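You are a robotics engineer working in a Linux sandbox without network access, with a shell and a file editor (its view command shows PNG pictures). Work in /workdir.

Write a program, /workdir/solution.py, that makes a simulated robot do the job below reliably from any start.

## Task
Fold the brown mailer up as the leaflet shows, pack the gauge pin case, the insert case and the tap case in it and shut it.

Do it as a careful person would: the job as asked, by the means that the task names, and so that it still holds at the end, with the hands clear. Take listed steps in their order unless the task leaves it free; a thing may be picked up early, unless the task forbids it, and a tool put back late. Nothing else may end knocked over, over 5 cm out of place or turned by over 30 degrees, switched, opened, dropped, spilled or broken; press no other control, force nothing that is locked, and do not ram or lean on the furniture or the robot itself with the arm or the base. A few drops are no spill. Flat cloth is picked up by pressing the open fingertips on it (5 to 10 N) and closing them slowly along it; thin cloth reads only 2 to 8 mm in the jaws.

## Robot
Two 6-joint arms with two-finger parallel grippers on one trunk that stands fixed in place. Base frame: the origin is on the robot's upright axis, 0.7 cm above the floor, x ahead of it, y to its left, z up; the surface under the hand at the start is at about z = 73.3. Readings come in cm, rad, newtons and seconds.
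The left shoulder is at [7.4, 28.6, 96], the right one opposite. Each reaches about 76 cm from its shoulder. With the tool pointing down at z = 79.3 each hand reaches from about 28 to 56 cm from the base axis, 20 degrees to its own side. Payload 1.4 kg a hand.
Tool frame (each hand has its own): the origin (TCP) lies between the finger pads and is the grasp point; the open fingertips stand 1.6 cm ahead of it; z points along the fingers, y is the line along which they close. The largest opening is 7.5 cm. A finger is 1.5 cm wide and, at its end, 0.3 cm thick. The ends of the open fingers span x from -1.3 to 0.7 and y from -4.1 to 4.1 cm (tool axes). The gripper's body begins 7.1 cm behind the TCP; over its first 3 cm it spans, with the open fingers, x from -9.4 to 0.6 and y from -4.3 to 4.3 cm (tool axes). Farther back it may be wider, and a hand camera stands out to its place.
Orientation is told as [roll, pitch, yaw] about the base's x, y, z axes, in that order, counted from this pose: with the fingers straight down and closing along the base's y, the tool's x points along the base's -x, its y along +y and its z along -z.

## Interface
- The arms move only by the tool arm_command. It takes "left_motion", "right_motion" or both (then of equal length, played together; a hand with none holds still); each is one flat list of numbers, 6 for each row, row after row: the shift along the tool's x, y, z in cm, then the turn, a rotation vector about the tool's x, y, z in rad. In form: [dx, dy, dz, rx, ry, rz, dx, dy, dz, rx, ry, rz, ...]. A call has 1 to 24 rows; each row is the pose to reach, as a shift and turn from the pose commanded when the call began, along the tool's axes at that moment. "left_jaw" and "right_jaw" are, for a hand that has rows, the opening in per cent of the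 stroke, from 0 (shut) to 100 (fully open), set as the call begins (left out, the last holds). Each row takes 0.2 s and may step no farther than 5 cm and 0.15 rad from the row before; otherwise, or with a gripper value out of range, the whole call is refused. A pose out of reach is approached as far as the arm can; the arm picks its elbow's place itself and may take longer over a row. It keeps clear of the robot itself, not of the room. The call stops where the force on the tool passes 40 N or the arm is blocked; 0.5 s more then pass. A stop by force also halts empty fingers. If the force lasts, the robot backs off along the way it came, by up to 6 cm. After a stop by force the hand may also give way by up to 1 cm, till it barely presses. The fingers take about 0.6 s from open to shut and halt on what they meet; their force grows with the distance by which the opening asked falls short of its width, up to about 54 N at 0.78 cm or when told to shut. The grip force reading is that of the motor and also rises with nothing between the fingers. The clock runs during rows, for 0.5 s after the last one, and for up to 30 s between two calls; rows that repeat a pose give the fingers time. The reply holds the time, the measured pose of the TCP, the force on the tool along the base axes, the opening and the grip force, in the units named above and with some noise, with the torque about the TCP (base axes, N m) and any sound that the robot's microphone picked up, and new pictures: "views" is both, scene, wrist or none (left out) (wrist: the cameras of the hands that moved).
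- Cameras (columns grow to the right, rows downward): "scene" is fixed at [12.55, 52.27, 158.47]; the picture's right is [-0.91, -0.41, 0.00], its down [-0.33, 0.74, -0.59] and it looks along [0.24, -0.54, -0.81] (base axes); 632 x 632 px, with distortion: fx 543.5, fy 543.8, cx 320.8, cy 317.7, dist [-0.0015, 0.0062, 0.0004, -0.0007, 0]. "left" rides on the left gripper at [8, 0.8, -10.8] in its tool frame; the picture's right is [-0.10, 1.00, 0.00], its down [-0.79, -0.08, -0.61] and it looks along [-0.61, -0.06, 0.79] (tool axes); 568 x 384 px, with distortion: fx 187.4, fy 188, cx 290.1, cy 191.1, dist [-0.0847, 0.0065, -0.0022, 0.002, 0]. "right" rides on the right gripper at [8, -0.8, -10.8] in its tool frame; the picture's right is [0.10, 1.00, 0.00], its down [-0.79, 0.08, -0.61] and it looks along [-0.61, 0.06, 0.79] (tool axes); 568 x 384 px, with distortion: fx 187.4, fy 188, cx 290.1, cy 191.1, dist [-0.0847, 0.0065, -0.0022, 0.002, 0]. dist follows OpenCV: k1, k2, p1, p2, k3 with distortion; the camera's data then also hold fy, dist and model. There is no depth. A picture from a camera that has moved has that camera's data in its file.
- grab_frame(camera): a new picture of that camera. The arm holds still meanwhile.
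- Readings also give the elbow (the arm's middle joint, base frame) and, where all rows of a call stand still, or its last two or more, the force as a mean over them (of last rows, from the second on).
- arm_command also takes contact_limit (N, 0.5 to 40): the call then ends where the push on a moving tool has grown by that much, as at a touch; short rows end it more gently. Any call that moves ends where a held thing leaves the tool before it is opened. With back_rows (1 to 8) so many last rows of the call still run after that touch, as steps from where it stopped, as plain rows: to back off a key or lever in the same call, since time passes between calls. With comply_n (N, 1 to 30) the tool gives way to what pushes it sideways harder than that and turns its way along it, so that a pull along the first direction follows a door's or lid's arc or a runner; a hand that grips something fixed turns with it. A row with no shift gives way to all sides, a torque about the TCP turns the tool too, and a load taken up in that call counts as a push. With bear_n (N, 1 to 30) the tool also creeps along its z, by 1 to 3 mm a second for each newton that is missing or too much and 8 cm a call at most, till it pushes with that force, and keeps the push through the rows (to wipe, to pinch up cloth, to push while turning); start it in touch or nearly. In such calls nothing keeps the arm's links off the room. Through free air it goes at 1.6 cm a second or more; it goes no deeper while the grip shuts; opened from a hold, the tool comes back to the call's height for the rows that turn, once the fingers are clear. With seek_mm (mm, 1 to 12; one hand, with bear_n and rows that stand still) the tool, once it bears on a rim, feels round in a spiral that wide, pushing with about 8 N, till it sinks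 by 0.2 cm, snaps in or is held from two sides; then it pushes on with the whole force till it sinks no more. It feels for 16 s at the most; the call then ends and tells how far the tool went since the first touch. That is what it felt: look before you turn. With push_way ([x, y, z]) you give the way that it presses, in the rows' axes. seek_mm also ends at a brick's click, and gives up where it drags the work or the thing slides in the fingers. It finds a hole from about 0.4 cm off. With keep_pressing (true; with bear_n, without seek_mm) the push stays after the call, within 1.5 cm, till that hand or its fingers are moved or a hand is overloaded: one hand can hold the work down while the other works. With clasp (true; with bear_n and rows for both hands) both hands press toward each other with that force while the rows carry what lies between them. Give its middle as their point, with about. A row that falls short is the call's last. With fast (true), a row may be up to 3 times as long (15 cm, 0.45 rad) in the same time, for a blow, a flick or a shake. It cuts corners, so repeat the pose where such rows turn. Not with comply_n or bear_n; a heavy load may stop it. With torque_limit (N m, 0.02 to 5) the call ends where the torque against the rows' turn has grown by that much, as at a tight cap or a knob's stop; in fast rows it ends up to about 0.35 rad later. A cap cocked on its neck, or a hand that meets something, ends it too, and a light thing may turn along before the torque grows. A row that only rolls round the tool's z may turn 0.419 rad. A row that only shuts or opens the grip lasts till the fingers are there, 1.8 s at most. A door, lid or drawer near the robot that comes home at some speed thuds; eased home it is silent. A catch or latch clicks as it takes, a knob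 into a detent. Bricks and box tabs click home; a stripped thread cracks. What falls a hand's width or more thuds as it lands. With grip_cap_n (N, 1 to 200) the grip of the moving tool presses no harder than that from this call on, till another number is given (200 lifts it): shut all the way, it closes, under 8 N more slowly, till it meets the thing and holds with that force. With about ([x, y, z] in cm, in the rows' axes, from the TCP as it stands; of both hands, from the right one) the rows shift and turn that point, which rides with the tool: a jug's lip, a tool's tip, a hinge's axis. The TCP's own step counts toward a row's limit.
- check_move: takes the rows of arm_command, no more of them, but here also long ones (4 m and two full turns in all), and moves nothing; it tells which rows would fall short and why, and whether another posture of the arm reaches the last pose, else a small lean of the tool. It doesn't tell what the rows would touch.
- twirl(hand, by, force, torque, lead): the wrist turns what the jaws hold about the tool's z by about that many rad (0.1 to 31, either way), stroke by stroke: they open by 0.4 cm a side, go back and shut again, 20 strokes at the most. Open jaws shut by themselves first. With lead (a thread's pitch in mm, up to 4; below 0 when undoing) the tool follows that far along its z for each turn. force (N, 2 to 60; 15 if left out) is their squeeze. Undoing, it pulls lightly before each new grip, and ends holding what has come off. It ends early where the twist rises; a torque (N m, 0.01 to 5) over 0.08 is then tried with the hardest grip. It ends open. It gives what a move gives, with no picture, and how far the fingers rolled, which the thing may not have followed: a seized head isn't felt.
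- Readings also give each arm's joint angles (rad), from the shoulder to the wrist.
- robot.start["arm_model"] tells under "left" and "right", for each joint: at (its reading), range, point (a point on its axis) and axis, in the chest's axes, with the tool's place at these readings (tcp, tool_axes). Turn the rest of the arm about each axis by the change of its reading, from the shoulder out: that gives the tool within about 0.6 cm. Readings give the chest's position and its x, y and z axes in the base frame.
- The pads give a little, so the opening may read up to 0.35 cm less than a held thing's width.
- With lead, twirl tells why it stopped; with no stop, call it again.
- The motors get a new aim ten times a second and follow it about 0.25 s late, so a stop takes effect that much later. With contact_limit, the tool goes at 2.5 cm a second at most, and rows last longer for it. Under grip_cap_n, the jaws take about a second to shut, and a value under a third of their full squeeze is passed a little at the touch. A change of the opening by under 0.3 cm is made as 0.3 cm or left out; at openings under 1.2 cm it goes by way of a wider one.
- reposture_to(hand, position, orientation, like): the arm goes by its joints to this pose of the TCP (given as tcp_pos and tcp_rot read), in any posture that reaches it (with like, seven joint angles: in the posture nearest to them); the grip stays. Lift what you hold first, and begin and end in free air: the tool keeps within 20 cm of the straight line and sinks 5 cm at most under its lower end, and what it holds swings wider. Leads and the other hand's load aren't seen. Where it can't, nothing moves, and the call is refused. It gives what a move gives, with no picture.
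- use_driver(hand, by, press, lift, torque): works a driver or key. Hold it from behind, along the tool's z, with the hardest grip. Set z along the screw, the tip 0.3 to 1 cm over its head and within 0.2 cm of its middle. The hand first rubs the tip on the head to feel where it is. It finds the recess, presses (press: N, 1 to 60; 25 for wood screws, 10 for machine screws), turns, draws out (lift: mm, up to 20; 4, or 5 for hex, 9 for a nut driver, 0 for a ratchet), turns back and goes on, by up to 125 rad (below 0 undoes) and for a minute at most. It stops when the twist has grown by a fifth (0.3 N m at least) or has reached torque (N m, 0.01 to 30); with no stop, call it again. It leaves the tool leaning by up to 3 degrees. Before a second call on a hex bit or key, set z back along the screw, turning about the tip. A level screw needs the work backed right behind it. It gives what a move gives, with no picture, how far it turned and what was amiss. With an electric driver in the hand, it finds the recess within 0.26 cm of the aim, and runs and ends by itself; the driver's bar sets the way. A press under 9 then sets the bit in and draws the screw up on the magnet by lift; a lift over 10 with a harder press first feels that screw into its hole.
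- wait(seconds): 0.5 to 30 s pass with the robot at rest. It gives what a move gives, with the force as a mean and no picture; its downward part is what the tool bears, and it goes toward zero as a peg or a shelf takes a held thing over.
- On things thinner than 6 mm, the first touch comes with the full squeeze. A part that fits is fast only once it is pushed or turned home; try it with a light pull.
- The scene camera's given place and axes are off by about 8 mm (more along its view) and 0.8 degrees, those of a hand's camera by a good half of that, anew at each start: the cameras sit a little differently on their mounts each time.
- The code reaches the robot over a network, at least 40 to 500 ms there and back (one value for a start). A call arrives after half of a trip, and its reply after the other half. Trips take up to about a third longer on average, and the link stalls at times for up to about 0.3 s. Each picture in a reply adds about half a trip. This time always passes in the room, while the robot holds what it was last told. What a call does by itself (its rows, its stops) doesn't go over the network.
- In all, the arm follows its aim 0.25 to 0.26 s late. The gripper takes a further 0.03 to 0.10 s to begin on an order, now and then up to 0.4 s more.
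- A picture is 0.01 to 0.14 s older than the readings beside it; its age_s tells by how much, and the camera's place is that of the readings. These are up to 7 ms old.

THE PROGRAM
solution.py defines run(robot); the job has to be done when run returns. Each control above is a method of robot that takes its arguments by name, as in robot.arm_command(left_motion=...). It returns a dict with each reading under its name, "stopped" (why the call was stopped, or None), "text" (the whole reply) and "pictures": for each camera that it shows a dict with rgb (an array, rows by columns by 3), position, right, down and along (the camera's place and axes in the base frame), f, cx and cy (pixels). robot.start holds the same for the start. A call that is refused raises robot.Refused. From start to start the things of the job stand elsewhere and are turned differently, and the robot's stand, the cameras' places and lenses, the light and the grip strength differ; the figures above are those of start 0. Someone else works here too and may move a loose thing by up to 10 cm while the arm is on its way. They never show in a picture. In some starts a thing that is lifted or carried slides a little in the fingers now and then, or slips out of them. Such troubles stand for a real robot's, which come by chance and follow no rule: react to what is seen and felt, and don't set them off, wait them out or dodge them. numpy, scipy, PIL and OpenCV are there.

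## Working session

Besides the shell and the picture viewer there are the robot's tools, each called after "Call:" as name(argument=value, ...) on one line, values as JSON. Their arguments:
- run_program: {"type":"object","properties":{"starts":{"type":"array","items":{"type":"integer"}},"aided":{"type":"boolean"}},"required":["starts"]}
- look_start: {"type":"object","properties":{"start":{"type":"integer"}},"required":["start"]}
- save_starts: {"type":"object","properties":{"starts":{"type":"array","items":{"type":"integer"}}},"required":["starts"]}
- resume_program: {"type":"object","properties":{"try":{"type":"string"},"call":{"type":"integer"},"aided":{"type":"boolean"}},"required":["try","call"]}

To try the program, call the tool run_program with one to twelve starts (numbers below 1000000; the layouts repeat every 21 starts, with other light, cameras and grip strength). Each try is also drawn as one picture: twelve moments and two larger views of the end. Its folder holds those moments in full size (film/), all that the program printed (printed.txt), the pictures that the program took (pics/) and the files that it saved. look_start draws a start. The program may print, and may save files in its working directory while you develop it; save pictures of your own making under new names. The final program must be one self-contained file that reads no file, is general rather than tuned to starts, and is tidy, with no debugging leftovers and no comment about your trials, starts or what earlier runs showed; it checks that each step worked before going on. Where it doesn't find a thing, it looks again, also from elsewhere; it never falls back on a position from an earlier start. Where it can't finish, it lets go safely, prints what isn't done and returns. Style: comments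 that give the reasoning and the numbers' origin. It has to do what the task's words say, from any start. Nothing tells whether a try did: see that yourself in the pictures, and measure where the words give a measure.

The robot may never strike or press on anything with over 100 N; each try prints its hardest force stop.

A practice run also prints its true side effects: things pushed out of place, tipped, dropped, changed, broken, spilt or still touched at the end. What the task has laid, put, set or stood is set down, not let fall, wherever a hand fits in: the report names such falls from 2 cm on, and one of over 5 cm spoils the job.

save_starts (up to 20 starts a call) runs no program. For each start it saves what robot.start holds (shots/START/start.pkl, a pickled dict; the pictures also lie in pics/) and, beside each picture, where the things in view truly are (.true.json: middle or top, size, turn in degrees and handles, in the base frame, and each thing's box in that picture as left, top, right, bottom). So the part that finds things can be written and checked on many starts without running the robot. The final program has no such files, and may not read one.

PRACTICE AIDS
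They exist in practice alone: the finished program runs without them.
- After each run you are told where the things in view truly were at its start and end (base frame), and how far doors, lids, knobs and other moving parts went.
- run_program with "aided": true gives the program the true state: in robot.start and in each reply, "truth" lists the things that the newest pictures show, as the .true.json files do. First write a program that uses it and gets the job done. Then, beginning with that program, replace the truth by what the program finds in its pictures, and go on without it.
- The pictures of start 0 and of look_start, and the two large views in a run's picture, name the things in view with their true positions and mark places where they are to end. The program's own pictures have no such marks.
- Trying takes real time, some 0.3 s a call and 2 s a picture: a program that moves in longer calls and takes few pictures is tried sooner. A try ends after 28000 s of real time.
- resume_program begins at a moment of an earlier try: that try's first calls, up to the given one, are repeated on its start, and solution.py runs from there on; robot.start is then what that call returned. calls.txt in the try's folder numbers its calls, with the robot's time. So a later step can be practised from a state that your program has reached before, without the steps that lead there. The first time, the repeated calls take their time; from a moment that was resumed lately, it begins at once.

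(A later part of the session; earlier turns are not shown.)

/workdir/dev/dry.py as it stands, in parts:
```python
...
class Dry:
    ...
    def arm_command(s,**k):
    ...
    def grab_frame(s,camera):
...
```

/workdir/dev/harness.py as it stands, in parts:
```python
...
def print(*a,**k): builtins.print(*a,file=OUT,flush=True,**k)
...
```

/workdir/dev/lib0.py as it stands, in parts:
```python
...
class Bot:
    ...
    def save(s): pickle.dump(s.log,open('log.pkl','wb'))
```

```bash
cd /workdir; ls runs/069_start223/pics | grep png | sed -n 25,90p | tr '\n' ' '; grep -n grab_frame runs/069_start223/calls.txt | sed -n 24,70p | cut -d: -f2 | cut -d' ' -f1 | tr '\n' ' '; sed -n 1,45p runs/070_start223/out.txt | cut -c1-170
```

```text
074_scene.png 092_left.png 093_right.png 094_scene.png 097_left.png 098_right.png 099_scene.png 1013_left.png 1014_right.png 1015_scene.png 1022_left.png 1023_right.png 1024_scene.png 1032_left.png 1033_right.png 1034_scene.png 1041_left.png 1042_right.png 1043_scene.png 1049_left.png 1050_right.png 1051_scene.png 1070_left.png 1071_right.png 1072_scene.png 121_left.png 122_right.png 123_scene.png 131_left.png 132_right.png 133_scene.png 148_left.png 149_right.png 150_scene.png 159_left.png 160_right.png 161_scene.png 176_left.png 177_right.png 178_scene.png 181_right.png 198_right.png 207_left.png 209_right.png 210_scene.png 227_left.png 228_right.png 229_scene.png 234_left.png 235_right.png 236_scene.png 252_left.png 253_right.png 254_scene.png 257_right.png 275_right.png 281_left.png 282_right.png 283_scene.png 291_left.png 292_right.png 293_scene.png 298_left.png 299_right.png 300_scene.png 312_left.png 75 76 79 80 81 100 101 102 109 110 111 125 126 127 135 136 137 151 152 153 156 171 180 181 182 198 199 200 205 206 207 222 223 224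 227 244 249 250 251 259 260 261 266 267 268 280 281   round 0.95
  round 0.91
  round 0.92
  round 0.99
  round 0.96
  >> 21 survey [25.9 -4.  74.1] -106 | 26.9 -3.8 73.8 -104.0 0 
  edge 15.5 -0.03 leaflet 60.0
  cs 21 gauge 0.43 [ 26.8 -38.4] 146 | [28.2, -38.1, 74.5] 146.0 0
  cs 21 inser 0.43 [30.9 24.4] 55 | [31.1, 24.7, 74.4] 56.0 0
  cs 21 tap c 0.43 [ 38.8 -43.7] 138 | [40.4, -43.2, 74.4] 139.0 0
== MARK 21 find the mailer t 36.7 cpu 4
  pick insert case left {'slant': 20, 'flip': 3.141592653589793, 'tilt': 0, 'room': 2.6}
  cs 24 inser 0.71 [30.8 24.5] 54 | [31.1, 24.7, 74.4] 56.0 0
    29 l gripped 16.6 at [-28.7  -2.8   0.4] err [ 0.1  0.1 -0. ] [0. 0. 0.] F [-0. -0.  3.] T [-3. -4.  2.] w 3.99
    33 l low at [-48.5  -8.5   3.5] err [ 0.  -0.2 -0.2] [-0. -0.  0.] F [-0.  1.  2.] T [-7. -1.  3.] w 3.99
    34 l down at [-48.5  -8.4   0.5] err [ 0.  -0.2  0.1] [-0. -0.  0.] F [ 1. -0.  5.] T [-15.  -1.   1.] w 3.99
  cs 37 inser 0.71 [30.9 45.1] 77 | [30.6, 45.2, 74.4] 78.0 0
  drag [  25.94   -3.98 -105.54] [  40.    -12.   -150.01] goal [  40.    -12.   -150.01]
  >> 49 dragged 0.94 [ 38.5 -11.5  74. ] -144 | 39.6 -10.8 73.8 -142.0 0 
  pry right {'lean': 12, 'along': -5, 'camera': 1}
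    61 r press at [-4.5 -8.2 -0.2] err [ 0.5 -0.3 -0.3] [-1. -1. -0.] F [-2. -0. 21.] T [ -1. -35.  11.] w 7.5
    62 r squeeze 9.9 at [-4.6 -8.2 -0.2] err [ 0.4 -0.3 -0.3] [-1. -1. -0.] F [-1. -2. 21.] T [ 55. -32.   5.] w 6.93
    63 r roll at [-4.4 -8.2 -0.3] err [ 0.6 -0.3 -0.6] [ 1. -1. -0.] F [ 0. -3. 24.] T [104. -24.  -6.] w 6.93
    64 r roll at [-4.6 -8.1  0.2] err [ 0.4 -0.2 -0.3] [-0. -1. -0.] F [-4. -2. 18.] T [ 88. -37. -13.] w 6.9
    65 r roll at [-4.5 -7.9  0.7] err [ 0.5 -0.1 -0.4] [ 1. -0. -0.] F [ 0. -2. 17.] T [ 80. -24.  -9.] w 6.81
    66 r roll at [-4.5 -7.9  1.1] err [ 0.5 -0.3 -0.6] [-0. -2.  1.] F [ 1. -1. 20.] T [ 59. -37.  -6.] w 6.06
    67 r roll at [-4.5 -7.9  1.3] err [ 0.5 -0.5 -0.9] [ 0. -1.  1.] F [ 1. -4. 20.] T [ 50. -28.   5.] w 5.4
    68 r roll at [-4.4 -7.5  1.5] err [ 0.6 -0.6 -1.1] [ 1. -1.  1.] F [ 1. -4. 19.] T [ 38. -26.   9.] w 5.37
    69 r roll at [-4.4 -7.   1.7] err [ 0.6 -0.5 -1.2] [ 2. -1.  1.] F [ 1. -5. 20.] T [ 33. -21.  13.] w 5.37
    70 r roll at [-4.4 -6.5  1.9] err [ 0.6 -0.4 -1.3] [ 2. -1.  2.] F [ 2. -5. 21.] T [26. -0. 15.] w 5.37
  >> 76 0.94 [ 38.7 -11.8  74. ] -144 | 39.8 -11.2 73.8 -143.0 0 FW=30/34
== MARK 76 pry the front wall up t 146.8 cpu 8
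  fold right {'name': 'front wall', 'opening': 2.0, 'grasp': Grasp(panel='front wall', along=-5, slant=75, camera=1)}
    91 r in at [-4.7 -8.2  1.6] err [ 0.3  0.1 -0.1] [ 0. -1. -0.] F [-6. -6. -4.] T [-9. -5. -4.] w 2.07
    95 r top at [-5.4 -1.6  0.9] err [-0.4  0.8 -0.6] [3. 1. 1.] F [ 0. -1.  9.] T [ 28. -38.  16.] w 0.24
  >> 102 0.94 [ 38.9 -12.   73.9] -144 | 40.0 -11.5 73.8 -143.0 0 FW=86/86 RFE=-17/-18 LFE=-18/-18
== MARK 102 fold the front wall t 204.3 cpu 9
  carry left {'lift': 0, 'slant': 75, 'along': -4, 'camera': 1} [  36.      8.   -140.01] goal [  36.      8.   -140.01]
    118 l carried at [-12.9 -23.7   3.4] err [-0.1  0.2  0. ] [0. 0. 0.] F [-1.  6. -1.] T [-12.   6.  11.] w 0.27
  >> 124 carried 0.92 [36.1  8.1 73.8] -140 | 36.7 8.5 73.8 -138.0 0 FW=86/86 RFE=-18/-18 LFE=-18/-18
  back right {'shift': 7, 'side': 'right', 'yielding': 45, 'tilt': 25, 'held': Grasp(panel='front wall', along=-5.5, slant=110, camera=1)}
    145 l tipped at [-9.6 -3.   6.2] err [ 0.1 -0.  -0.1] [-1. -0.  0.] F [ 4. -3.  3.] T [-7.  2.  1.] w 0.24
  >> 148 hanging 54 [42.5  7.  81.1] -140 | 42.7 7.9 81.4 -138.0 31 FW=48/54 RFE=-18/-18 LFE=-18/-11
  >> 151 tipped 0.88 [42.1  7.3 81.5] -140 | 42.7 7.9 81.4 -138.0 31 FW=53/54 RFE=-18/-18 LFE=-18/-11
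  >> 158 near 0.83 [42.1  7.3 81.4] -140 | 42.7 7.9 81.4 -138.0 31 FW=53/54 RFE=-18/-18? LFE=-18/-11
```

```bash
cd /workdir; python3 - <<'E'
from PIL import Image
d='runs/069_start223/pics/'
ns=['122_right','132_right','149_right','160_right','228_right','235_right','121_left','148_left','176_left']
W=Image.new('RGB',(568*3,384*3))
for k,n in enumerate(ns): W.paste(Image.open(d+n+'.png'),(k%3*568,k//3*384))
W.save('tmp/a.png')
E
```

```text
(no output)
```

View /workdir/tmp/a.png

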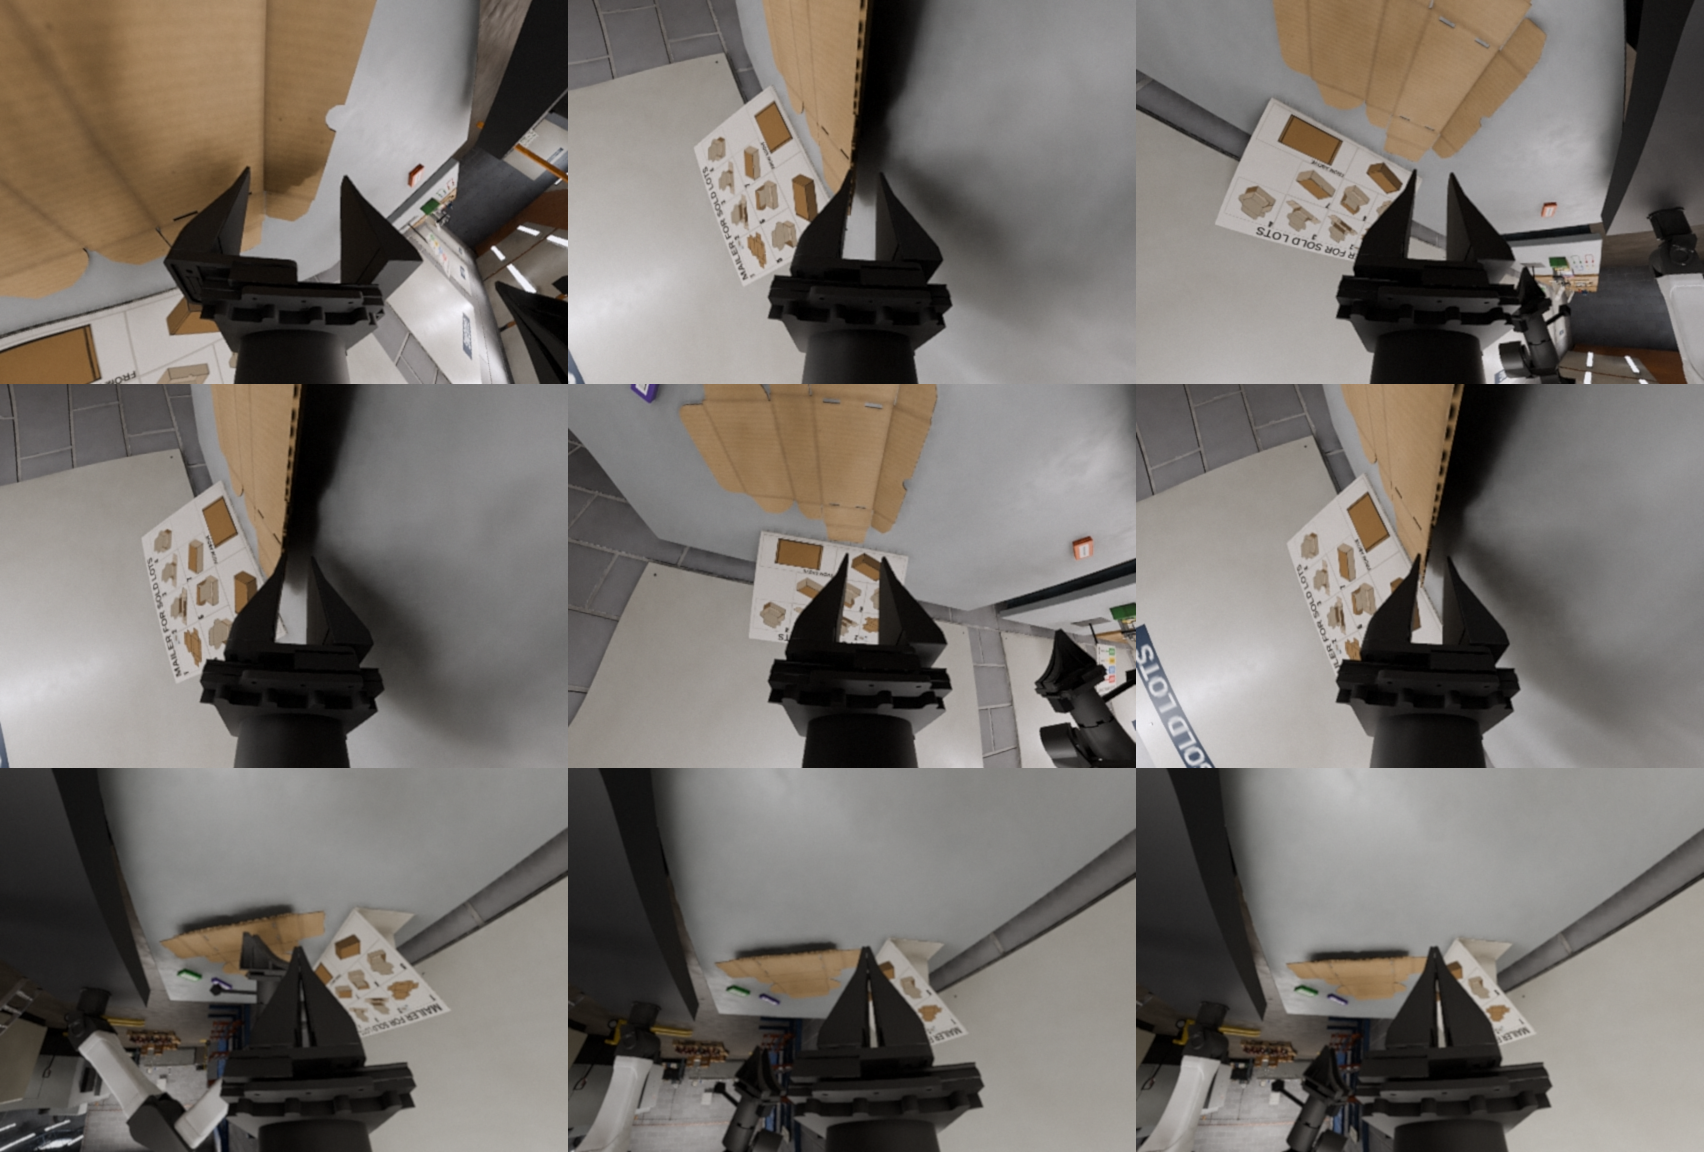

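```bash
cd /workdir; grep -n grab_frame runs/070_start223/calls.txt | cut -d: -f2 | cut -d' ' -f1 | head -36 | tr '\n' ' '; ls runs/070_start223/pics | grep png | sort -n | head -40 | tr '\n' ' '; sed -n 109,125p runs/069_start223/calls.txt | tr '\n' ';'; echo; sed -n 135,151p runs/069_start223/calls.txt | tr '\n' ';'; echo;  sed -n 205,222p runs/069_start223/calls.txt | tr '\n' ';'; echo; sed -n 266,282p runs/069_start223/calls.txt | tr '\n' ';'; echo; sed -n 84,96p runs/070_start223/calls.txt | tr '\n' ';'
```

```text
3 4 5 8 9 12 13 16 17 20 21 24 37 42 43 44 47 48 49 55 56 57 74 75 76 83 84 85 100 101 102 108 109 110 122 123 000_left.png 000_right.png 000_scene.png 004_left.png 005_right.png 006_scene.png 009_left.png 010_right.png 014_left.png 015_right.png 019_left.png 020_right.png 024_left.png 025_right.png 029_left.png 046_left.png 053_left.png 054_right.png 055_scene.png 059_left.png 060_right.png 061_scene.png 069_left.png 070_right.png 071_scene.png 091_left.png 092_right.png 093_scene.png 102_left.png 103_right.png 104_scene.png 121_left.png 122_right.png 123_scene.png 130_left.png 131_right.png 132_scene.png 145_left.png 146_right.png 147_scene.png 109 203.6 s grab_frame;110 203.7 s grab_frame;111 203.9 s grab_frame;112 204.9 s arm_command;113 205.9 s arm_command;114 206.9 s arm_command;115 208.0 s arm_command;116 209.0 s arm_command;117 210.8 s arm_command;118 212.5 s arm_command;119 213.3 s arm_command;120 215.4 s arm_command;121 216.9 s arm_command;122 218.3 s arm_command;123 223.8 s arm_command;124 226.4 s arm_command;125 226.5 s grab_frame;
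135 242.0 s grab_frame;136 242.2 s grab_frame;137 242.4 s grab_frame;138 243.3 s arm_command;139 244.4 s arm_command;140 245.4 s arm_command;141 246.4 s arm_command;142 247.5 s arm_command;143 249.3 s arm_command;144 250.9 s arm_command;145 251.8 s arm_command;146 253.4 s arm_command;147 254.8 s arm_command;148 255.9 s arm_command;149 261.4 s arm_command;150 264.2 s arm_command;151 264.3 s grab_frame;
205 343.2 s grab_frame;206 343.4 s grab_frame;207 343.6 s grab_frame;208 344.7 s arm_command;209 345.7 s arm_command;210 346.7 s arm_command;211 347.7 s arm_command;212 348.8 s arm_command;213 350.6 s arm_command;214 352.3 s arm_command;215 357.8 s arm_command;216 360.0 s arm_command;217 375.6 s wait;218 378.8 s arm_command;219 379.7 s arm_command;220 381.3 s arm_command;221 382.8 s arm_command;222 382.9 s grab_frame;
266 459.4 s grab_frame;267 459.6 s grab_frame;268 459.8 s grab_frame;269 460.7 s arm_command;270 461.8 s arm_command;271 462.8 s arm_command;272 463.8 s arm_command;273 464.9 s arm_command;274 466.5 s arm_command;275 468.1 s arm_command;276 471.2 s arm_command;277 472.0 s arm_command;278 473.6 s arm_command;279 475.1 s arm_command;280 475.2 s grab_frame;281 475.4 s grab_frame;282 475.6 s grab_frame;
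84 165.2 s grab_frame;85 165.4 s grab_frame;86 166.3 s arm_command;87 167.5 s arm_command;88 168.5 s arm_command;89 169.5 s arm_command;90 170.5 s arm_command;91 172.4 s arm_command;92 174.0 s arm_command;93 179.4 s arm_command;94 181.8 s arm_command;95 197.4 s wait;96 200.5 s arm_command;
```

```bash
cd /workdir; ls runs/069_start223/pics | grep png | sort -n | sed -n 66,90p | tr '\n' ' '; python3 - <<'E'
from PIL import Image
d='runs/069_start223/pics/'
ns=['../../070_start223/pics/103_right','253_right','252_left','282_right','299_right','298_left','313_right','312_left','094_scene']
W=Image.new('RGB',(568*3,384*3))
for k,n in enumerate(ns): W.paste(Image.open(d+n+'.png').crop((0,100*('scene' in n),568,384+100*('scene' in n))),(k%3*568,k//3*384))
W.save('tmp/a.png')
E
```

```text
291_left.png 292_right.png 293_scene.png 298_left.png 299_right.png 300_scene.png 312_left.png 313_right.png 314_scene.png 319_left.png 320_right.png 321_scene.png 330_left.png 331_right.png 332_scene.png 338_left.png 339_right.png 340_scene.png 341_left.png 342_right.png 343_scene.png 346_left.png 347_right.png 348_scene.png 371_left.png 
```

View /workdir/tmp/a.png

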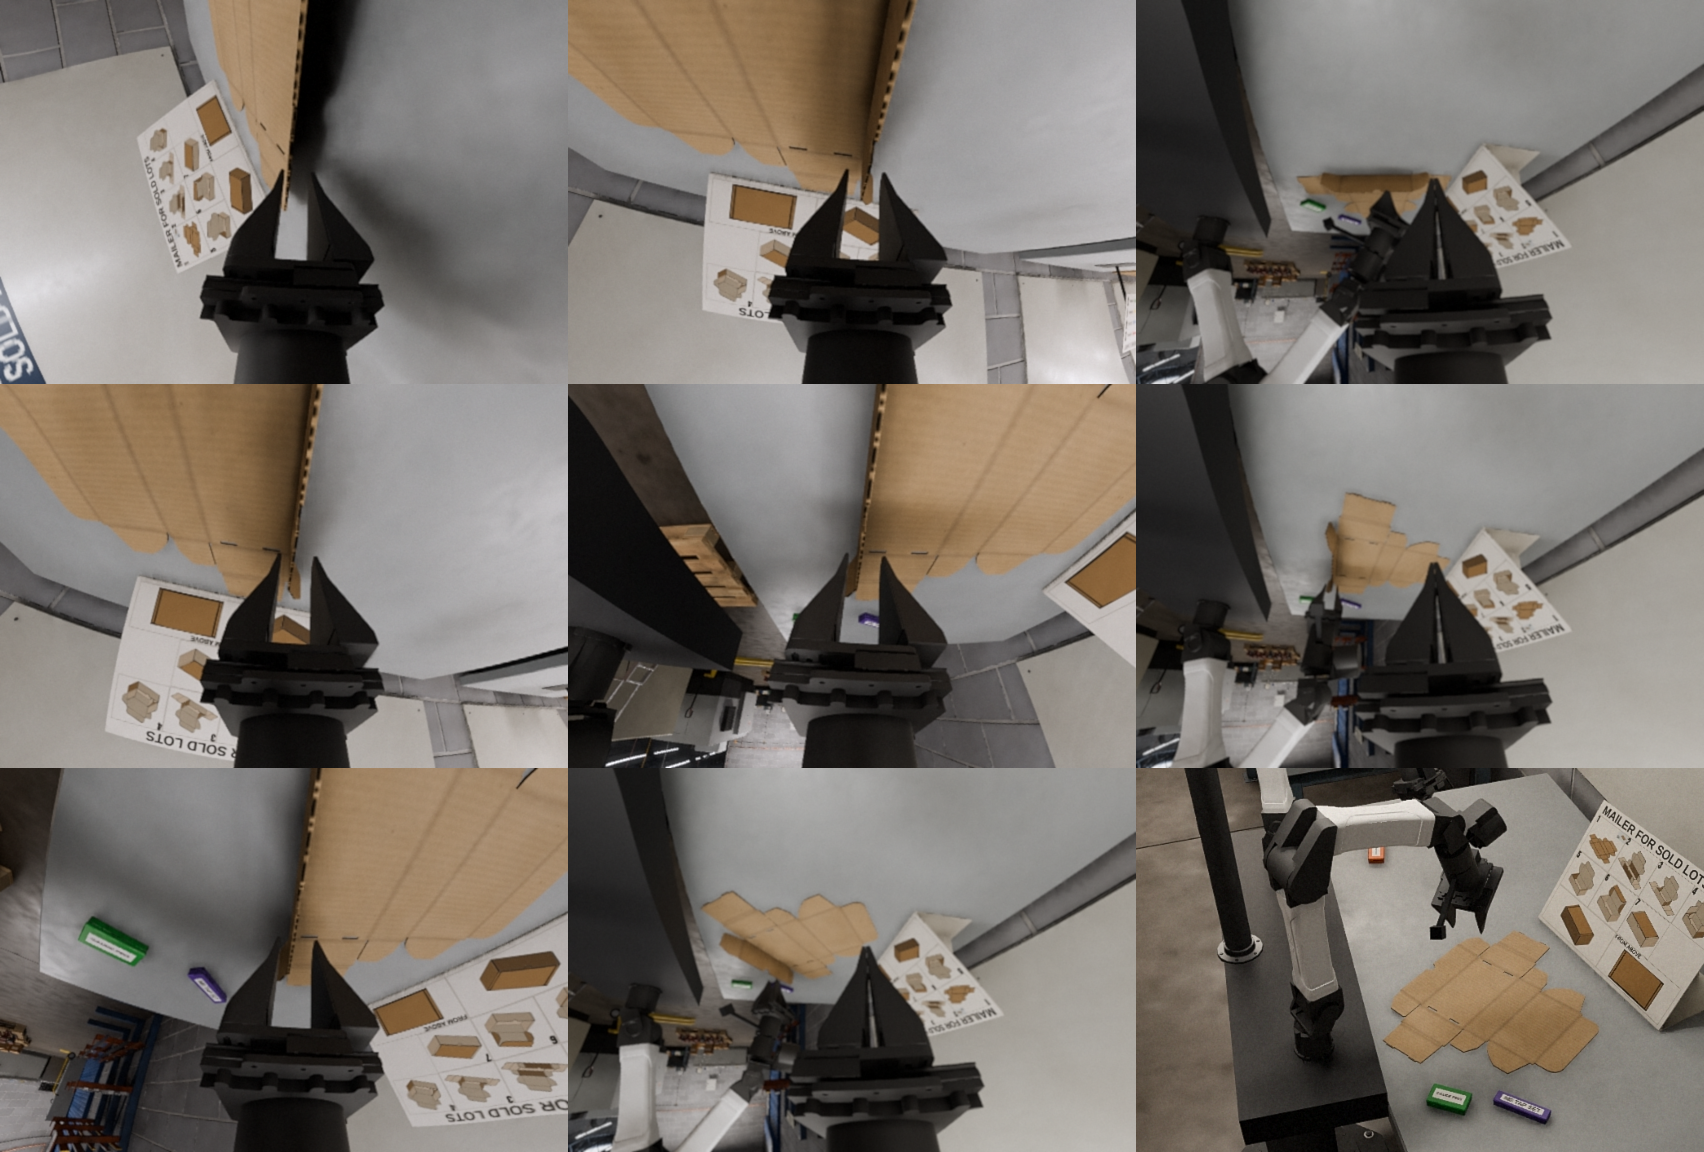

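```bash
cd /workdir; cat > solution.py <<'E'
def run(robot):
    print(robot.start["text"])
    for c in ("right", "left", "scene"):
        r = robot.grab_frame(camera=c)
        for t in r.get("truth") or []:
            if t["name"] in ("brown mailer", "brown mailer front wall"): print(c, t)
    print(robot.arm_command(right_motion=[0] * 12, right_jaw=0, grip_cap_n=200, views="wrist")["text"])
E
```

```text
(no output)
```

Call:
resume_program(try="069_start223", call=117, aided=true)

```text
start 223: the program ran to its end; ended at 213 s after 4 calls; force stops 1, the hardest at 40 N; side effects: none; picture: runs/071_start223/film.png
truly, at the start (base frame, cm): brown mailer middle [26.9, -3.8, 73.8], turned -104.0 degrees; gauge pin case middle [28.2, -38.1, 74.5], turned -34.0 degrees; brown mailer inside top [27.2, -3.9, 73.9], turned -104.0 degrees; insert case middle [31.1, 24.7, 74.4], turned 56.0 degrees; tap case middle [40.4, -43.2, 74.4], turned -41.0 degrees; brown mailer left outer wall middle [29.9, 8.5, 73.8], turned to -0.0 degrees (shut 90.0, open 0.0); brown mailer front wall middle [18.8, -1.8, 73.8], turned to 0.0 degrees (shut 90.0, open 0.0); brown mailer left front ear middle [21.8, 9.6, 73.8], turned to -0.0 degrees (shut 90.0, open 0.0); brown mailer left wall top middle [30.7, 11.7, 73.8], turned to 0.0 degrees (shut 90.0, open 0.0); brown mailer back wall middle [34.9, -5.8, 73.8], turned to -0.0 degrees (shut 90.0, open 0.0); brown mailer left back ear middle [37.6, 5.7, 73.8], turned to 0.0 degrees (shut 90.0, open 0.0); brown mailer left inner wall middle [31.5, 14.8, 73.8], turned to 0.0 degrees (shut 90.0, open 0.0); brown mailer right inner wall middle [22.2, -22.4, 73.8], turned to 0.0 degrees (shut 90.0, open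 0.0); brown mailer right wall top middle [23.0, -19.4, 73.8], turned to 0.0 degrees (shut 90.0, open 0.0); brown mailer right back ear middle [31.9, -17.3, 73.8], turned to 0.0 degrees (shut 90.0, open 0.0); brown mailer right outer wall middle [23.8, -16.2, 73.8], turned to -0.0 degrees (shut 90.0, open 0.0)
truly, at the end (base frame, cm): brown mailer middle [41.7, -13.4, 73.8], turned -148.0 degrees; gauge pin case middle [28.2, -38.1, 74.5], turned -34.0 degrees; brown mailer inside top [42.0, -13.7, 73.9], turned -148.0 degrees; tap case middle [40.4, -43.2, 74.4], turned -41.0 degrees; brown mailer front wall middle [37.6, -6.7, 75.3], turned to 32.2 degrees (shut 90.0, open 0.0); brown mailer left front ear middle [47.7, -0.5, 75.2], turned to 0.0 degrees (shut 90.0, open 0.0); brown mailer left outer wall middle [52.6, -6.6, 73.8], turned to 0.1 degrees (shut 90.0, open 0.0); brown mailer right front ear middle [27.6, -13.1, 75.2], turned to 0.0 degrees (shut 90.0, open 0.0); brown mailer left wall top middle [55.3, -4.9, 73.8], turned to -0.1 degrees (shut 90.0, open 0.0); brown mailer left inner wall middle [58.0, -3.3, 73.8], turned to 0.0 degrees (shut 90.0, open 0.0); brown mailer right outer wall middle [30.9, -20.1, 73.8], turned to -0.0 degrees (shut 90.0, open 0.0); brown mailer back wall middle [46.1, -20.4, 73.8], turned to -0.0 degrees (shut 90.0, open 0.0); brown mailer left back ear middle [56.1, -14.0, 73.8], turned to 0.0 degrees (shut 90.0, open 0.0); brown mailer right wall top middle [28.2, -21.8, 73.8], turned to 0.0 degrees (shut 90.0, open 0.0); brown mailer right back ear middle [36.0, -26.6, 73.8], turned to 0.0 degrees (shut 90.0, open 0.0); brown mailer right inner wall middle [25.5, -23.5, 73.8], turned to 0.0 degrees (shut 90.0, open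 0.0)
truly, parts that move: brown mailer left outer wall turns from 90 (shut) to 0 (open) degrees: -0 at the start, -0 to 0.3 on the way, 0.1 at the end; brown mailer front wall turns from 90 (shut) to 0 (open) degrees: 0 at the start, 0 to 69.9 on the way, 32.2 at the end; brown mailer left front ear turns from 90 (shut) to 0 (open) degrees: -0 at the start, -0 to -0 on the way, 0 at the end; brown mailer left wall top turns from 90 (shut) to 0 (open) degrees: 0 at the start, -0.1 to 0 on the way, -0.1 at the end; brown mailer back wall turns from 90 (shut) to 0 (open) degrees: -0 at the start, -0 to -0 on the way, -0 at the end; brown mailer left back ear turns from 90 (shut) to 0 (open) degrees: 0 at the start, 0 to 0 on the way, 0 at the end; brown mailer left inner wall turns from 90 (shut) to 0 (open) degrees: 0 at the start, 0 to 0 on the way, 0 at the end; brown mailer right inner wall turns from 90 (shut) to 0 (open) degrees: 0 at the start, 0 to 0 on the way, 0 at the end
r_width: 0.03
left_grasp_force: 0.1
left_joint angles: [0.024, 0.031, 0.0, 1.787, 1.054, 1.314, -0.829]
left_elbow: [8.79, 29.89, 122.39]
right_tcp_pos: [37.42, 0.24, 76.18]
right_tcp_rot: [-0.963, -0.162, 0.886]
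right_wrist_force: [-0.1, 2.9, -1.3]
right_torque: [0.03, 0.07, -0.03]
right_gripper_width: 2.16
right_grasp_force: 0.0
right_joint angles: [1.068, 1.15, 0.0, 1.21, 0.883, 2.541, 0.319]
right_elbow: [18.61, -7.09, 106.81]
right joints allow a turn about the tool's z of: [1.745, -2.443]
chest position: [0.02, -0.01, 96.01]
chest axes: [[1.0, 0.0, 0.0], [0.0, 1.0, 0.0], [0.0, 0.0, 1.0]]
stops so far: 1, the hardest at 40 N
right {'name': 'brown mailer', 'centre': [41.7, -13.4, 73.8], 'size': [19.6, 10.8, 0.3], 'yaw': -148.0, 'tilt': 0, 'foot_top_z': [73.6, 73.9]}
right {'name': 'brown mailer front wall', 'centre': [37.6, -6.7, 75.3], 'moves': 'turns', 'axis': [0.85, 0.53, 0.0], 'pivot': [38.9, -8.8, 73.8], 'now': 32.2, 'shut_open': [90.0, 0.0]}
left {'name': 'brown mailer', 'centre': [41.7, -13.4, 73.8], 'size': [19.6, 10.8, 0.3], 'yaw': -148.0, 'tilt': 0, 'foot_top_z': [73.6, 73.9]}
left {'name': 'brown mailer front wall', 'centre': [37.6, -6.7, 75.3], 'moves': 'turns', 'axis': [0.85, 0.53, 0.0], 'pivot': [38.9, -8.8, 73.8], 'now': 32.2, 'shut_open': [90.0, 0.0]}
scene {'name': 'brown mailer', 'centre': [41.7, -13.4, 73.8], 'size': [19.6, 10.8, 0.3], 'yaw': -148.0, 'tilt': 0, 'foot_top_z': [73.6, 73.9]}
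scene {'name': 'brown mailer front wall', 'centre': [37.6, -6.7, 75.3], 'moves': 'turns', 'axis': [0.85, 0.53, 0.0], 'pivot': [38.9, -8.8, 73.8], 'now': 32.2, 'shut_open': [90.0, 0.0]}
time_s: 212.6
left_tcp_pos: [37.59, 28.12, 97.95]
left_tcp_rot: [0.032, -0.368, -0.895]
left_wrist_force: [-5.0, -1.2, -3.3]
left_mean force: [-4.78, -1.15, -2.95]
left_torque: [0.04, -0.05, 0.1]
left_gripper_width: 0.03
left_grasp_force: 0.0
left_joint angles: [0.024, 0.031, 0.0, 1.787, 1.054, 1.314, -0.829]
left_elbow: [8.79, 29.89, 122.39]
right_tcp_pos: [37.44, 0.24, 75.97]
right_tcp_rot: [-0.963, -0.162, 0.894]
right_wrist_force: [0.7, 5.0, -1.5]
right_mean force: [1.1, 5.23, -1.7]
right_torque: [0.03, 0.08, -0.07]
right_gripper_width: 0.0
right_grasp_force: 41.5
right_joint angles: [1.068, 1.15, 0.0, 1.22, 0.864, 2.541, 0.307]
right_elbow: [18.61, -7.09, 106.81]
right joints allow a turn about the tool's z of: [1.745, -2.443]
chest position: [0.02, -0.01, 96.01]
chest axes: [[1.0, 0.0, 0.0], [0.0, 1.0, 0.0], [0.0, 0.0, 1.0]]
stops so far: 1, the hardest at 40 N
```

```bash
cd /workdir; cp bak/final069.py solution.py; ls runs/071_start223/pics | grep png; python3 - <<'E'
from PIL import Image
import glob
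fs=sorted(glob.glob('runs/071_start223/pics/*.png'))[-4:]
W=Image.new('RGB',(1704,1152))
for k,f in enumerate(fs):
    im=Image.open(f); im=im.crop((0,100,568,484)) if 'scene' in f else im
    W.paste(im.resize((852,576)),(k%2*852,k//2*576))
W.save('tmp/a.png')
E
```

```text
145_right.png
146_left.png
147_scene.png
148_right.png
```

View /workdir/tmp/a.png

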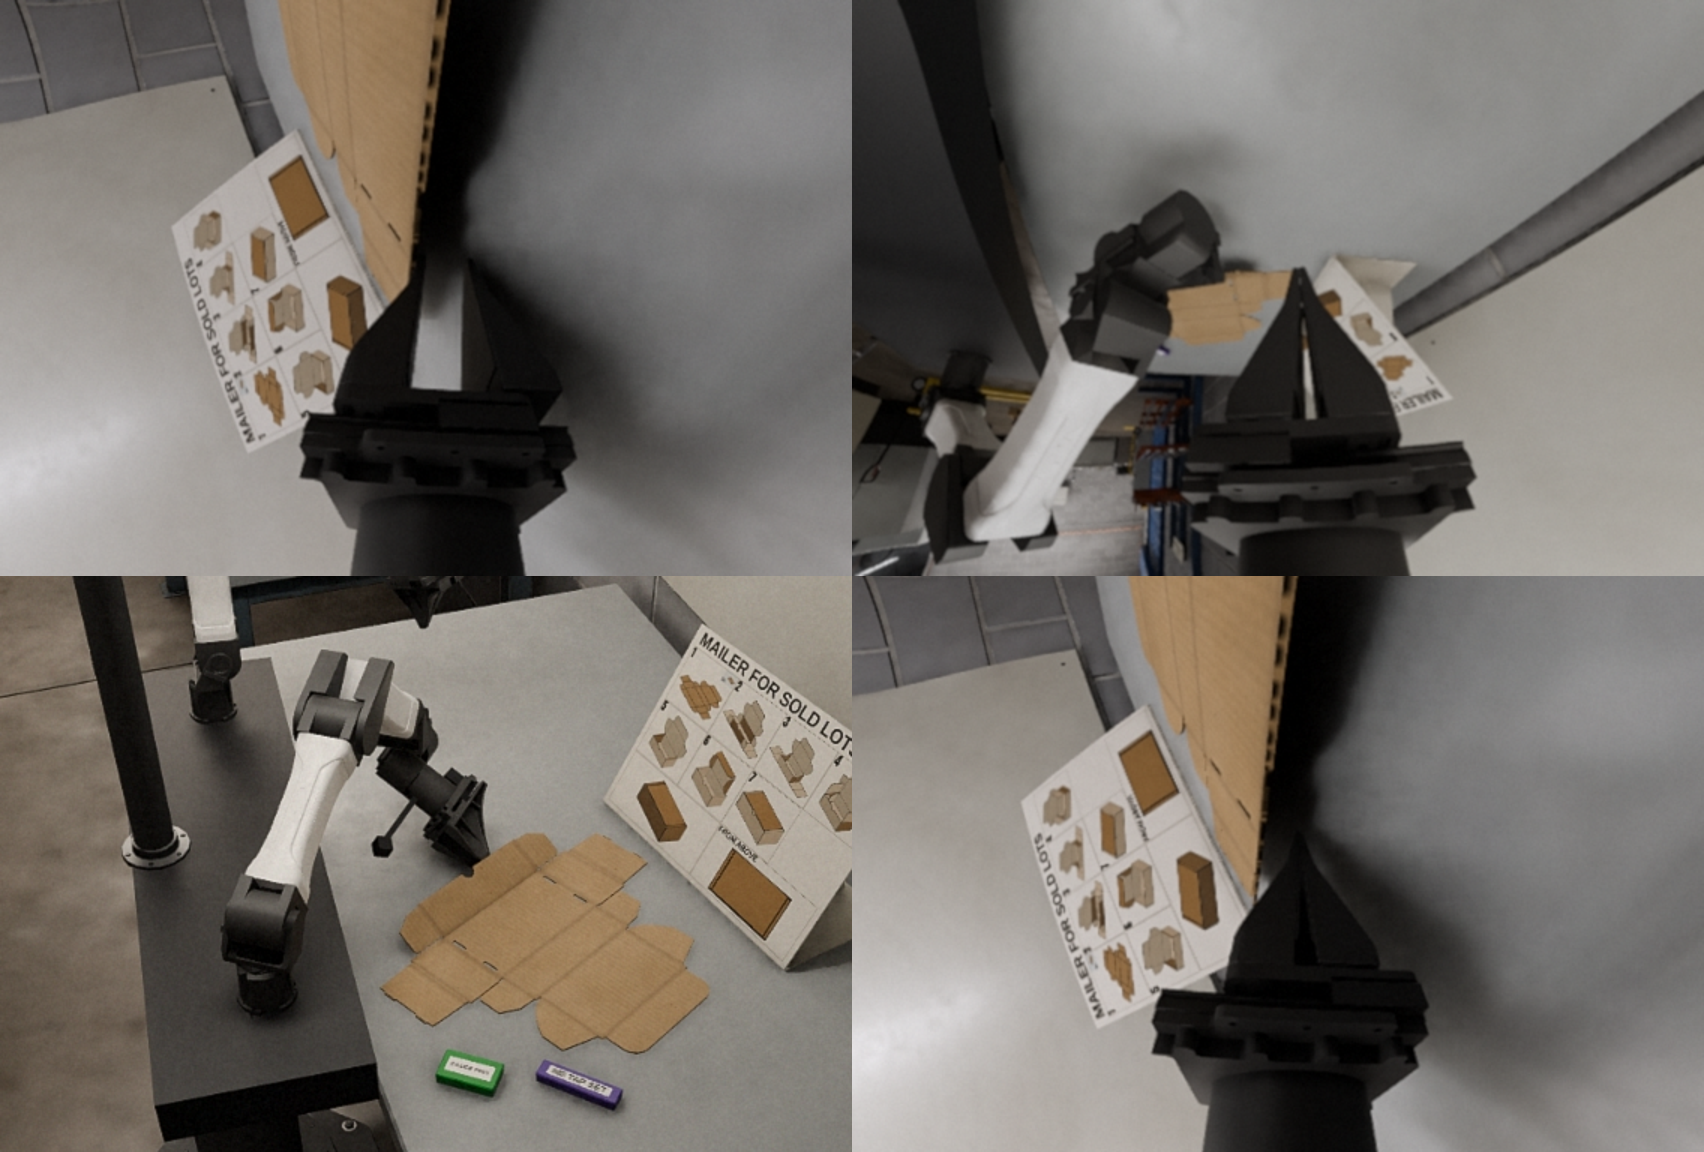

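```bash
cd /workdir; for d in runs/06[2-8]_* runs/070_*; do [ -f $d/out.txt ] && echo -n "${d#runs/0} $(grep -B1 'MARK.*pry the' $d/out.txt | grep -o 'FW=[0-9/]*' | tr '\n' ' ') $(grep -A2 '^  fold ' $d/out.txt | grep ' in at' | head -1 | sed 's/.*err//' ) $(grep -c 'front wall: the.*missed' $d/out.txt)" && echo; done | cut -c1-140; grep -n "^HEIGHT\|HEIGHT,\|, HEIGHT" src/a_base.py | head -3; sed -n 1,148p src/e_plan.py | grep -n "def ranked" -A32
```

```text
62_start104 FW=29/34   [-0.1 -0.1  0.3] [ 0. -0.  1.] F [-8.  2.  5.] T [6. 4. 5.] w 2.11 0
62_start105   [ 0.2 -0.1  0.1] [-0. -0.  0.] F [-5.  3.  2.] T [ 5. -4.  6.] w 2.01 2
62_start107   [ 0.2 -0.1 -0.1] [-0. -0. -0.] F [-6. -6. -4.] T [-8. -3. -4.] w 2.11 0
62_start108 FW=31/34   [ 0.1 -0.1  0.3] [ 0.  0. -0.] F [9. 3. 3.] T [ 8.  4. -6.] w 2.01 0
62_start109 FW=32/35   [-0.2 -0.   0.3] [-0.  1. -1.] F [-0. -1.  2.] T [ 1. -3. -2.] w 2.06 0
62_start110 FW=33/35   [-0.   0.1 -0.2] [ 0. -0.  0.] F [-4. -5. -2.] T [-4. -4.  2.] w 2.12 0
62_start112 FW=36/36   [ 0.1 -0.   0.2] [ 0.  0. -0.] F [4. 0. 4.] T [  8.  -0. -10.] w 2.15 0
62_start114 FW=32/35   [ 0.1  0.  -0.1] [-0.  0. -0.] F [-0. -2.  2.] T [-4. -2. -3.] w 1.99 0
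63_start105 FW=30/34   [-0.  -0.1  0.1] [-0.  0.  0.] F [-4.  0.  4.] T [4. 3. 6.] w 2.01 0
63_start106 FW=8/8 FW=36/40   [-0.1  0.1  0.2] [0. 0. 0.] F [-1. -0.  3.] T [ 5. -3.  4.] w 1.99 0
63_start107 FW=47/46   [0.1 0.1 0.1] [ 0. -0. -0.] F [-1. -0.  2.] T [ 4.  3. -5.] w 2.15 0
63_start111 FW=5/7 FW=35/39   [-0.1 -0.1 -0.1] [-0. -0.  0.] F [-1. -1.  2.] T [-6.  7.  8.] w 2.05 0
63_start112 FW=8/7 FW=39/40   [-0.  -0.1 -0. ] [-0.  0. -0.] F [3. 0. 3.] T [ 7. -3. -7.] w 2.12 0
63_start113 FW=36/35   [ 0.1 -0.1 -0.2] [-0. -0. -0.] F [-5. -7. -4.] T [ -8. -10.  -4.] w 2.0 0
63_start114 FW=33/35   [ 0.1  0.1 -0. ] [ 0. -0. -0.] F [-1. -2.  1.] T [-8. -6. -5.] w 1.99 0
63_start115 FW=15/17 FW=39/42   [-0.2  0.2  0. ] [-0.  0.  0.] F [-6.  1.  3.] T [5. 5. 6.] w 2.12 0
64_start113 FW=36/35   [ 0.  -0.1  0. ] [-0. -0. -0.] F [-4. -8. -4.] T [-11.  -6.  -7.] w 2.0 0
64_start114 FW=32/35   [0.  0.  0.1] [-0.  0. -0.] F [-3. -4. -1.] T [-12.  -8.  -1.] w 1.99 0
64_start116 FW=36/35   [ 0.2  0.1 -0. ] [ 0. -0. -0.] F [-3. -7. -4.] T [-12.  -8.  -2.] w 2.05 0
64_start117 FW=7/8 FW=37/41   [-0.   0.2 -0.1] [0. 0. 1.] F [ 4. -9. -4.] T [-3.  5.  4.] w 2.1 0
64_start118 FW=31/34   [ 0.1  0.1 -0.1] [-0. -0. -0.] F [-5. -6. -3.] T [-9. -7. -7.] w 2.11 0
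64_start119 FW=24/26   [ 0.2  0.1 -0.2] [ 0. -1. -0.] F [6. 1. 3.] T [ 6.  1. -6.] w 2.03 0
64_start120 FW=6/6 FW=35/39   [-0.4 -0.  -0.2] [0. 1. 0.] F [-5. -0.  3.] T [ 6.  3. 12.] w 2.07 0
64_start121 FW=8/8 FW=34/38   [-0.2 -0.   0. ] [0. 0. 0.] F [-4. -1.  3.] T [1. 4. 9.] w 2.0 0
65_start122 FW=37/40   [0.2 0.1 0.1] [ 0. -1.  0.] F [4. 0. 3.] T [  9.  -2. -10.] w 2.11 0
65_start123 FW=9/7 FW=37/38   [ 0.1 -0.2  0.3] [ 0. -0.  0.] F [-6.  1.  3.] T [6. 3. 9.] w 2.1 0
65_start124 FW=34/36   [0.1 0.1 0.2] [ 0.  0. -0.] F [-3. -9. -3.] T [ 5.  6. -1.] w 2.01 0
65_start125 FW=31/35   [ 0.1 -0.   0.3] [-0. -0. -0.] F [-9.  3.  3.] T [6. 3. 7.] w 2.11 0
65_start126 FW=31/34   [-0.2  0.  -0.1] [ 0.  1. -0.] F [-3. -0.  4.] T [4. 1. 9.] w 2.0 0
65_start127 FW=8/8 FW=38/41   [-0.   0.2  0.1] [ 0. -0.  0.] F [-3. -0.  3.] T [9. 1. 8.] w 2.0 0
65_start128 FW=34/35   [ 0.3  0.3 -0.4] [ 0. -0. -0.] F [-6. -5. -3.] T [-12.  -0.  -7.] w 2.08 0
65_start129 FW=33/35   [0.1 0.1 0. ] [ 0.  0. -1.] F [8. 2. 3.] T [ 8. -1. -6.] w 2.01 0
66_start124 FW=26/29   [0.1 0.3 0. ] [ 0. -0. -1.] F [-0. -1.  3.] T [ 8.  1. -4.] w 2.01 0
66_start130 FW=32/35   [ 0.   0.1 -0.1] [ 0. -0.  0.] F [-1. -3.  1.] T [-10.  -9.  -4.] w 1.98 0
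66_start145 FW=5/5 FW=39/41   [-0.2 -0.1  0.1] [-1.  0. -0.] F [-3. -4.  0.] T [-9. -7. -2.] w 2.11 0
67_start124 FW=33/35   [0.1 0.3 0.1] [ 0.  0. -0.] F [-4. -6. -3.] T [ 2.  1. -5.] w 2.01 0
67_start130 FW=32/35   [ 0.   0.  -0.1] [-0. -0. -0.] F [-1. -5. -1.] T [ -6. -11.   1.] w 2.02 0
67_start131 FW=33/35   [ 0.2  0.3 -0.3] [ 1. -0. -0.] F [-1. -2.  1.] T [-1. -5. -3.] w 2.1 0
67_start132 FW=38/42   [-0.   0.1  0.3] [-0. -0.  0.] F [-0. -1.  2.] T [-11.   9.   3.] w 1.99 0
68_start130 FW=32/35   [0.1 0.1 0.1] [-0.  0. -0.] F [-2. -5. -3.] T [-10.  -7.  -1.] w 1.98 0
68_start133 FW=37/36   [ 0.3  0.1 -0. ] [ 0. -1. -0.] F [5. 0. 3.] T [ 3.  3. -7.] w 2.1 0
68_start134 FW=38/35   [ 0.2  0.1 -0.2] [ 0. -0.  0.] F [-4. -7. -4.] T [-8. -9. -6.] w 2.0 0
68_start145 FW=6/6 FW=41/41   [-0.1  0.1  0.4] [ 0.  1. -0.] F [ 1. -1.  2.] T [ 5.  5. -6.] w 1.99 0
70_start219 FW=33/35   [-0.  -0.2  0.2] [-0.  0.  0.] F [-4. -7. -3.] T [-10.  -6.  -1.] w 2.0 0
70_start223 FW=30/34   [ 0.3  0.1 -0.1] [ 0. -1. -0.] F [-6. -6. -4.] T [-9. -5. -4.] w 2.07 0
70_start227 FW=5/8 FW=37/40   [ 0.1  0.  -0. ] [ 0. -0. -1.] F [ 3. -0.  4.] T [ 7.  1. -9.] w 2.09 0
185:HEIGHT = 5.8
77:def ranked(cell, options, mailer):
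78-    """(margin, way) for the ways that will do, the best first."""
79-    rated = [(joint_margin(cell, way.side, way.make(mailer)), way) for way in options]
80-    return sorted((pair for pair in rated if pair[0] >= 1), key=lambda pair: -min(pair[0], 2.5))
81-
82-
83-def will_do(cell, options, mailer):
84-    return any(joint_margin(cell, way.side, way.make(mailer)) > 1.3 for way in options)
85-
86-
87-def carried_to(mailer, places, points):
88-    """Where points that ride with the mailer come to lie for each of its places."""
89-    spin = turn((places[:, 2:] - mailer.place[2]) * UP)
90-    return (points - mailer.p * [1, 1, 0]) @ spin.transpose(0, 2, 1) + places[:, None] * [1, 1, 0], spin
91-
92-
93-def ease_at(cell, side, keys, places):
94-    if not keys:
95-        return 9
96-    p, R = stacked(keys)
97-    p, spin = carried_to(cell.mailer, places, p)
98-    return ease(cell, side, p, spin[:, None] @ R)
99-
100-
101-def outline_beads(mailer, places):
102-    points = carried_to(mailer, places, mailer.spread(EDGE_POINT[::6], EDGE_PANEL[::6]))[0]
103-    return np.concatenate([points, 0.5 + 0 * points[..., :1]], -1)
104-
105-
106-def standing_room(cell, mailer, places):
107-    """How well the mailer stays on the bench and off the leaflet at each place; 1 is enough."""
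108-    room = cell.bench.inward(carried_to(mailer, places, mailer.point([BLANK_MIDDLE / 2]))[0][:, 0]) - 7.5
109-    if mailer.angles["back wall"] > 70:
```

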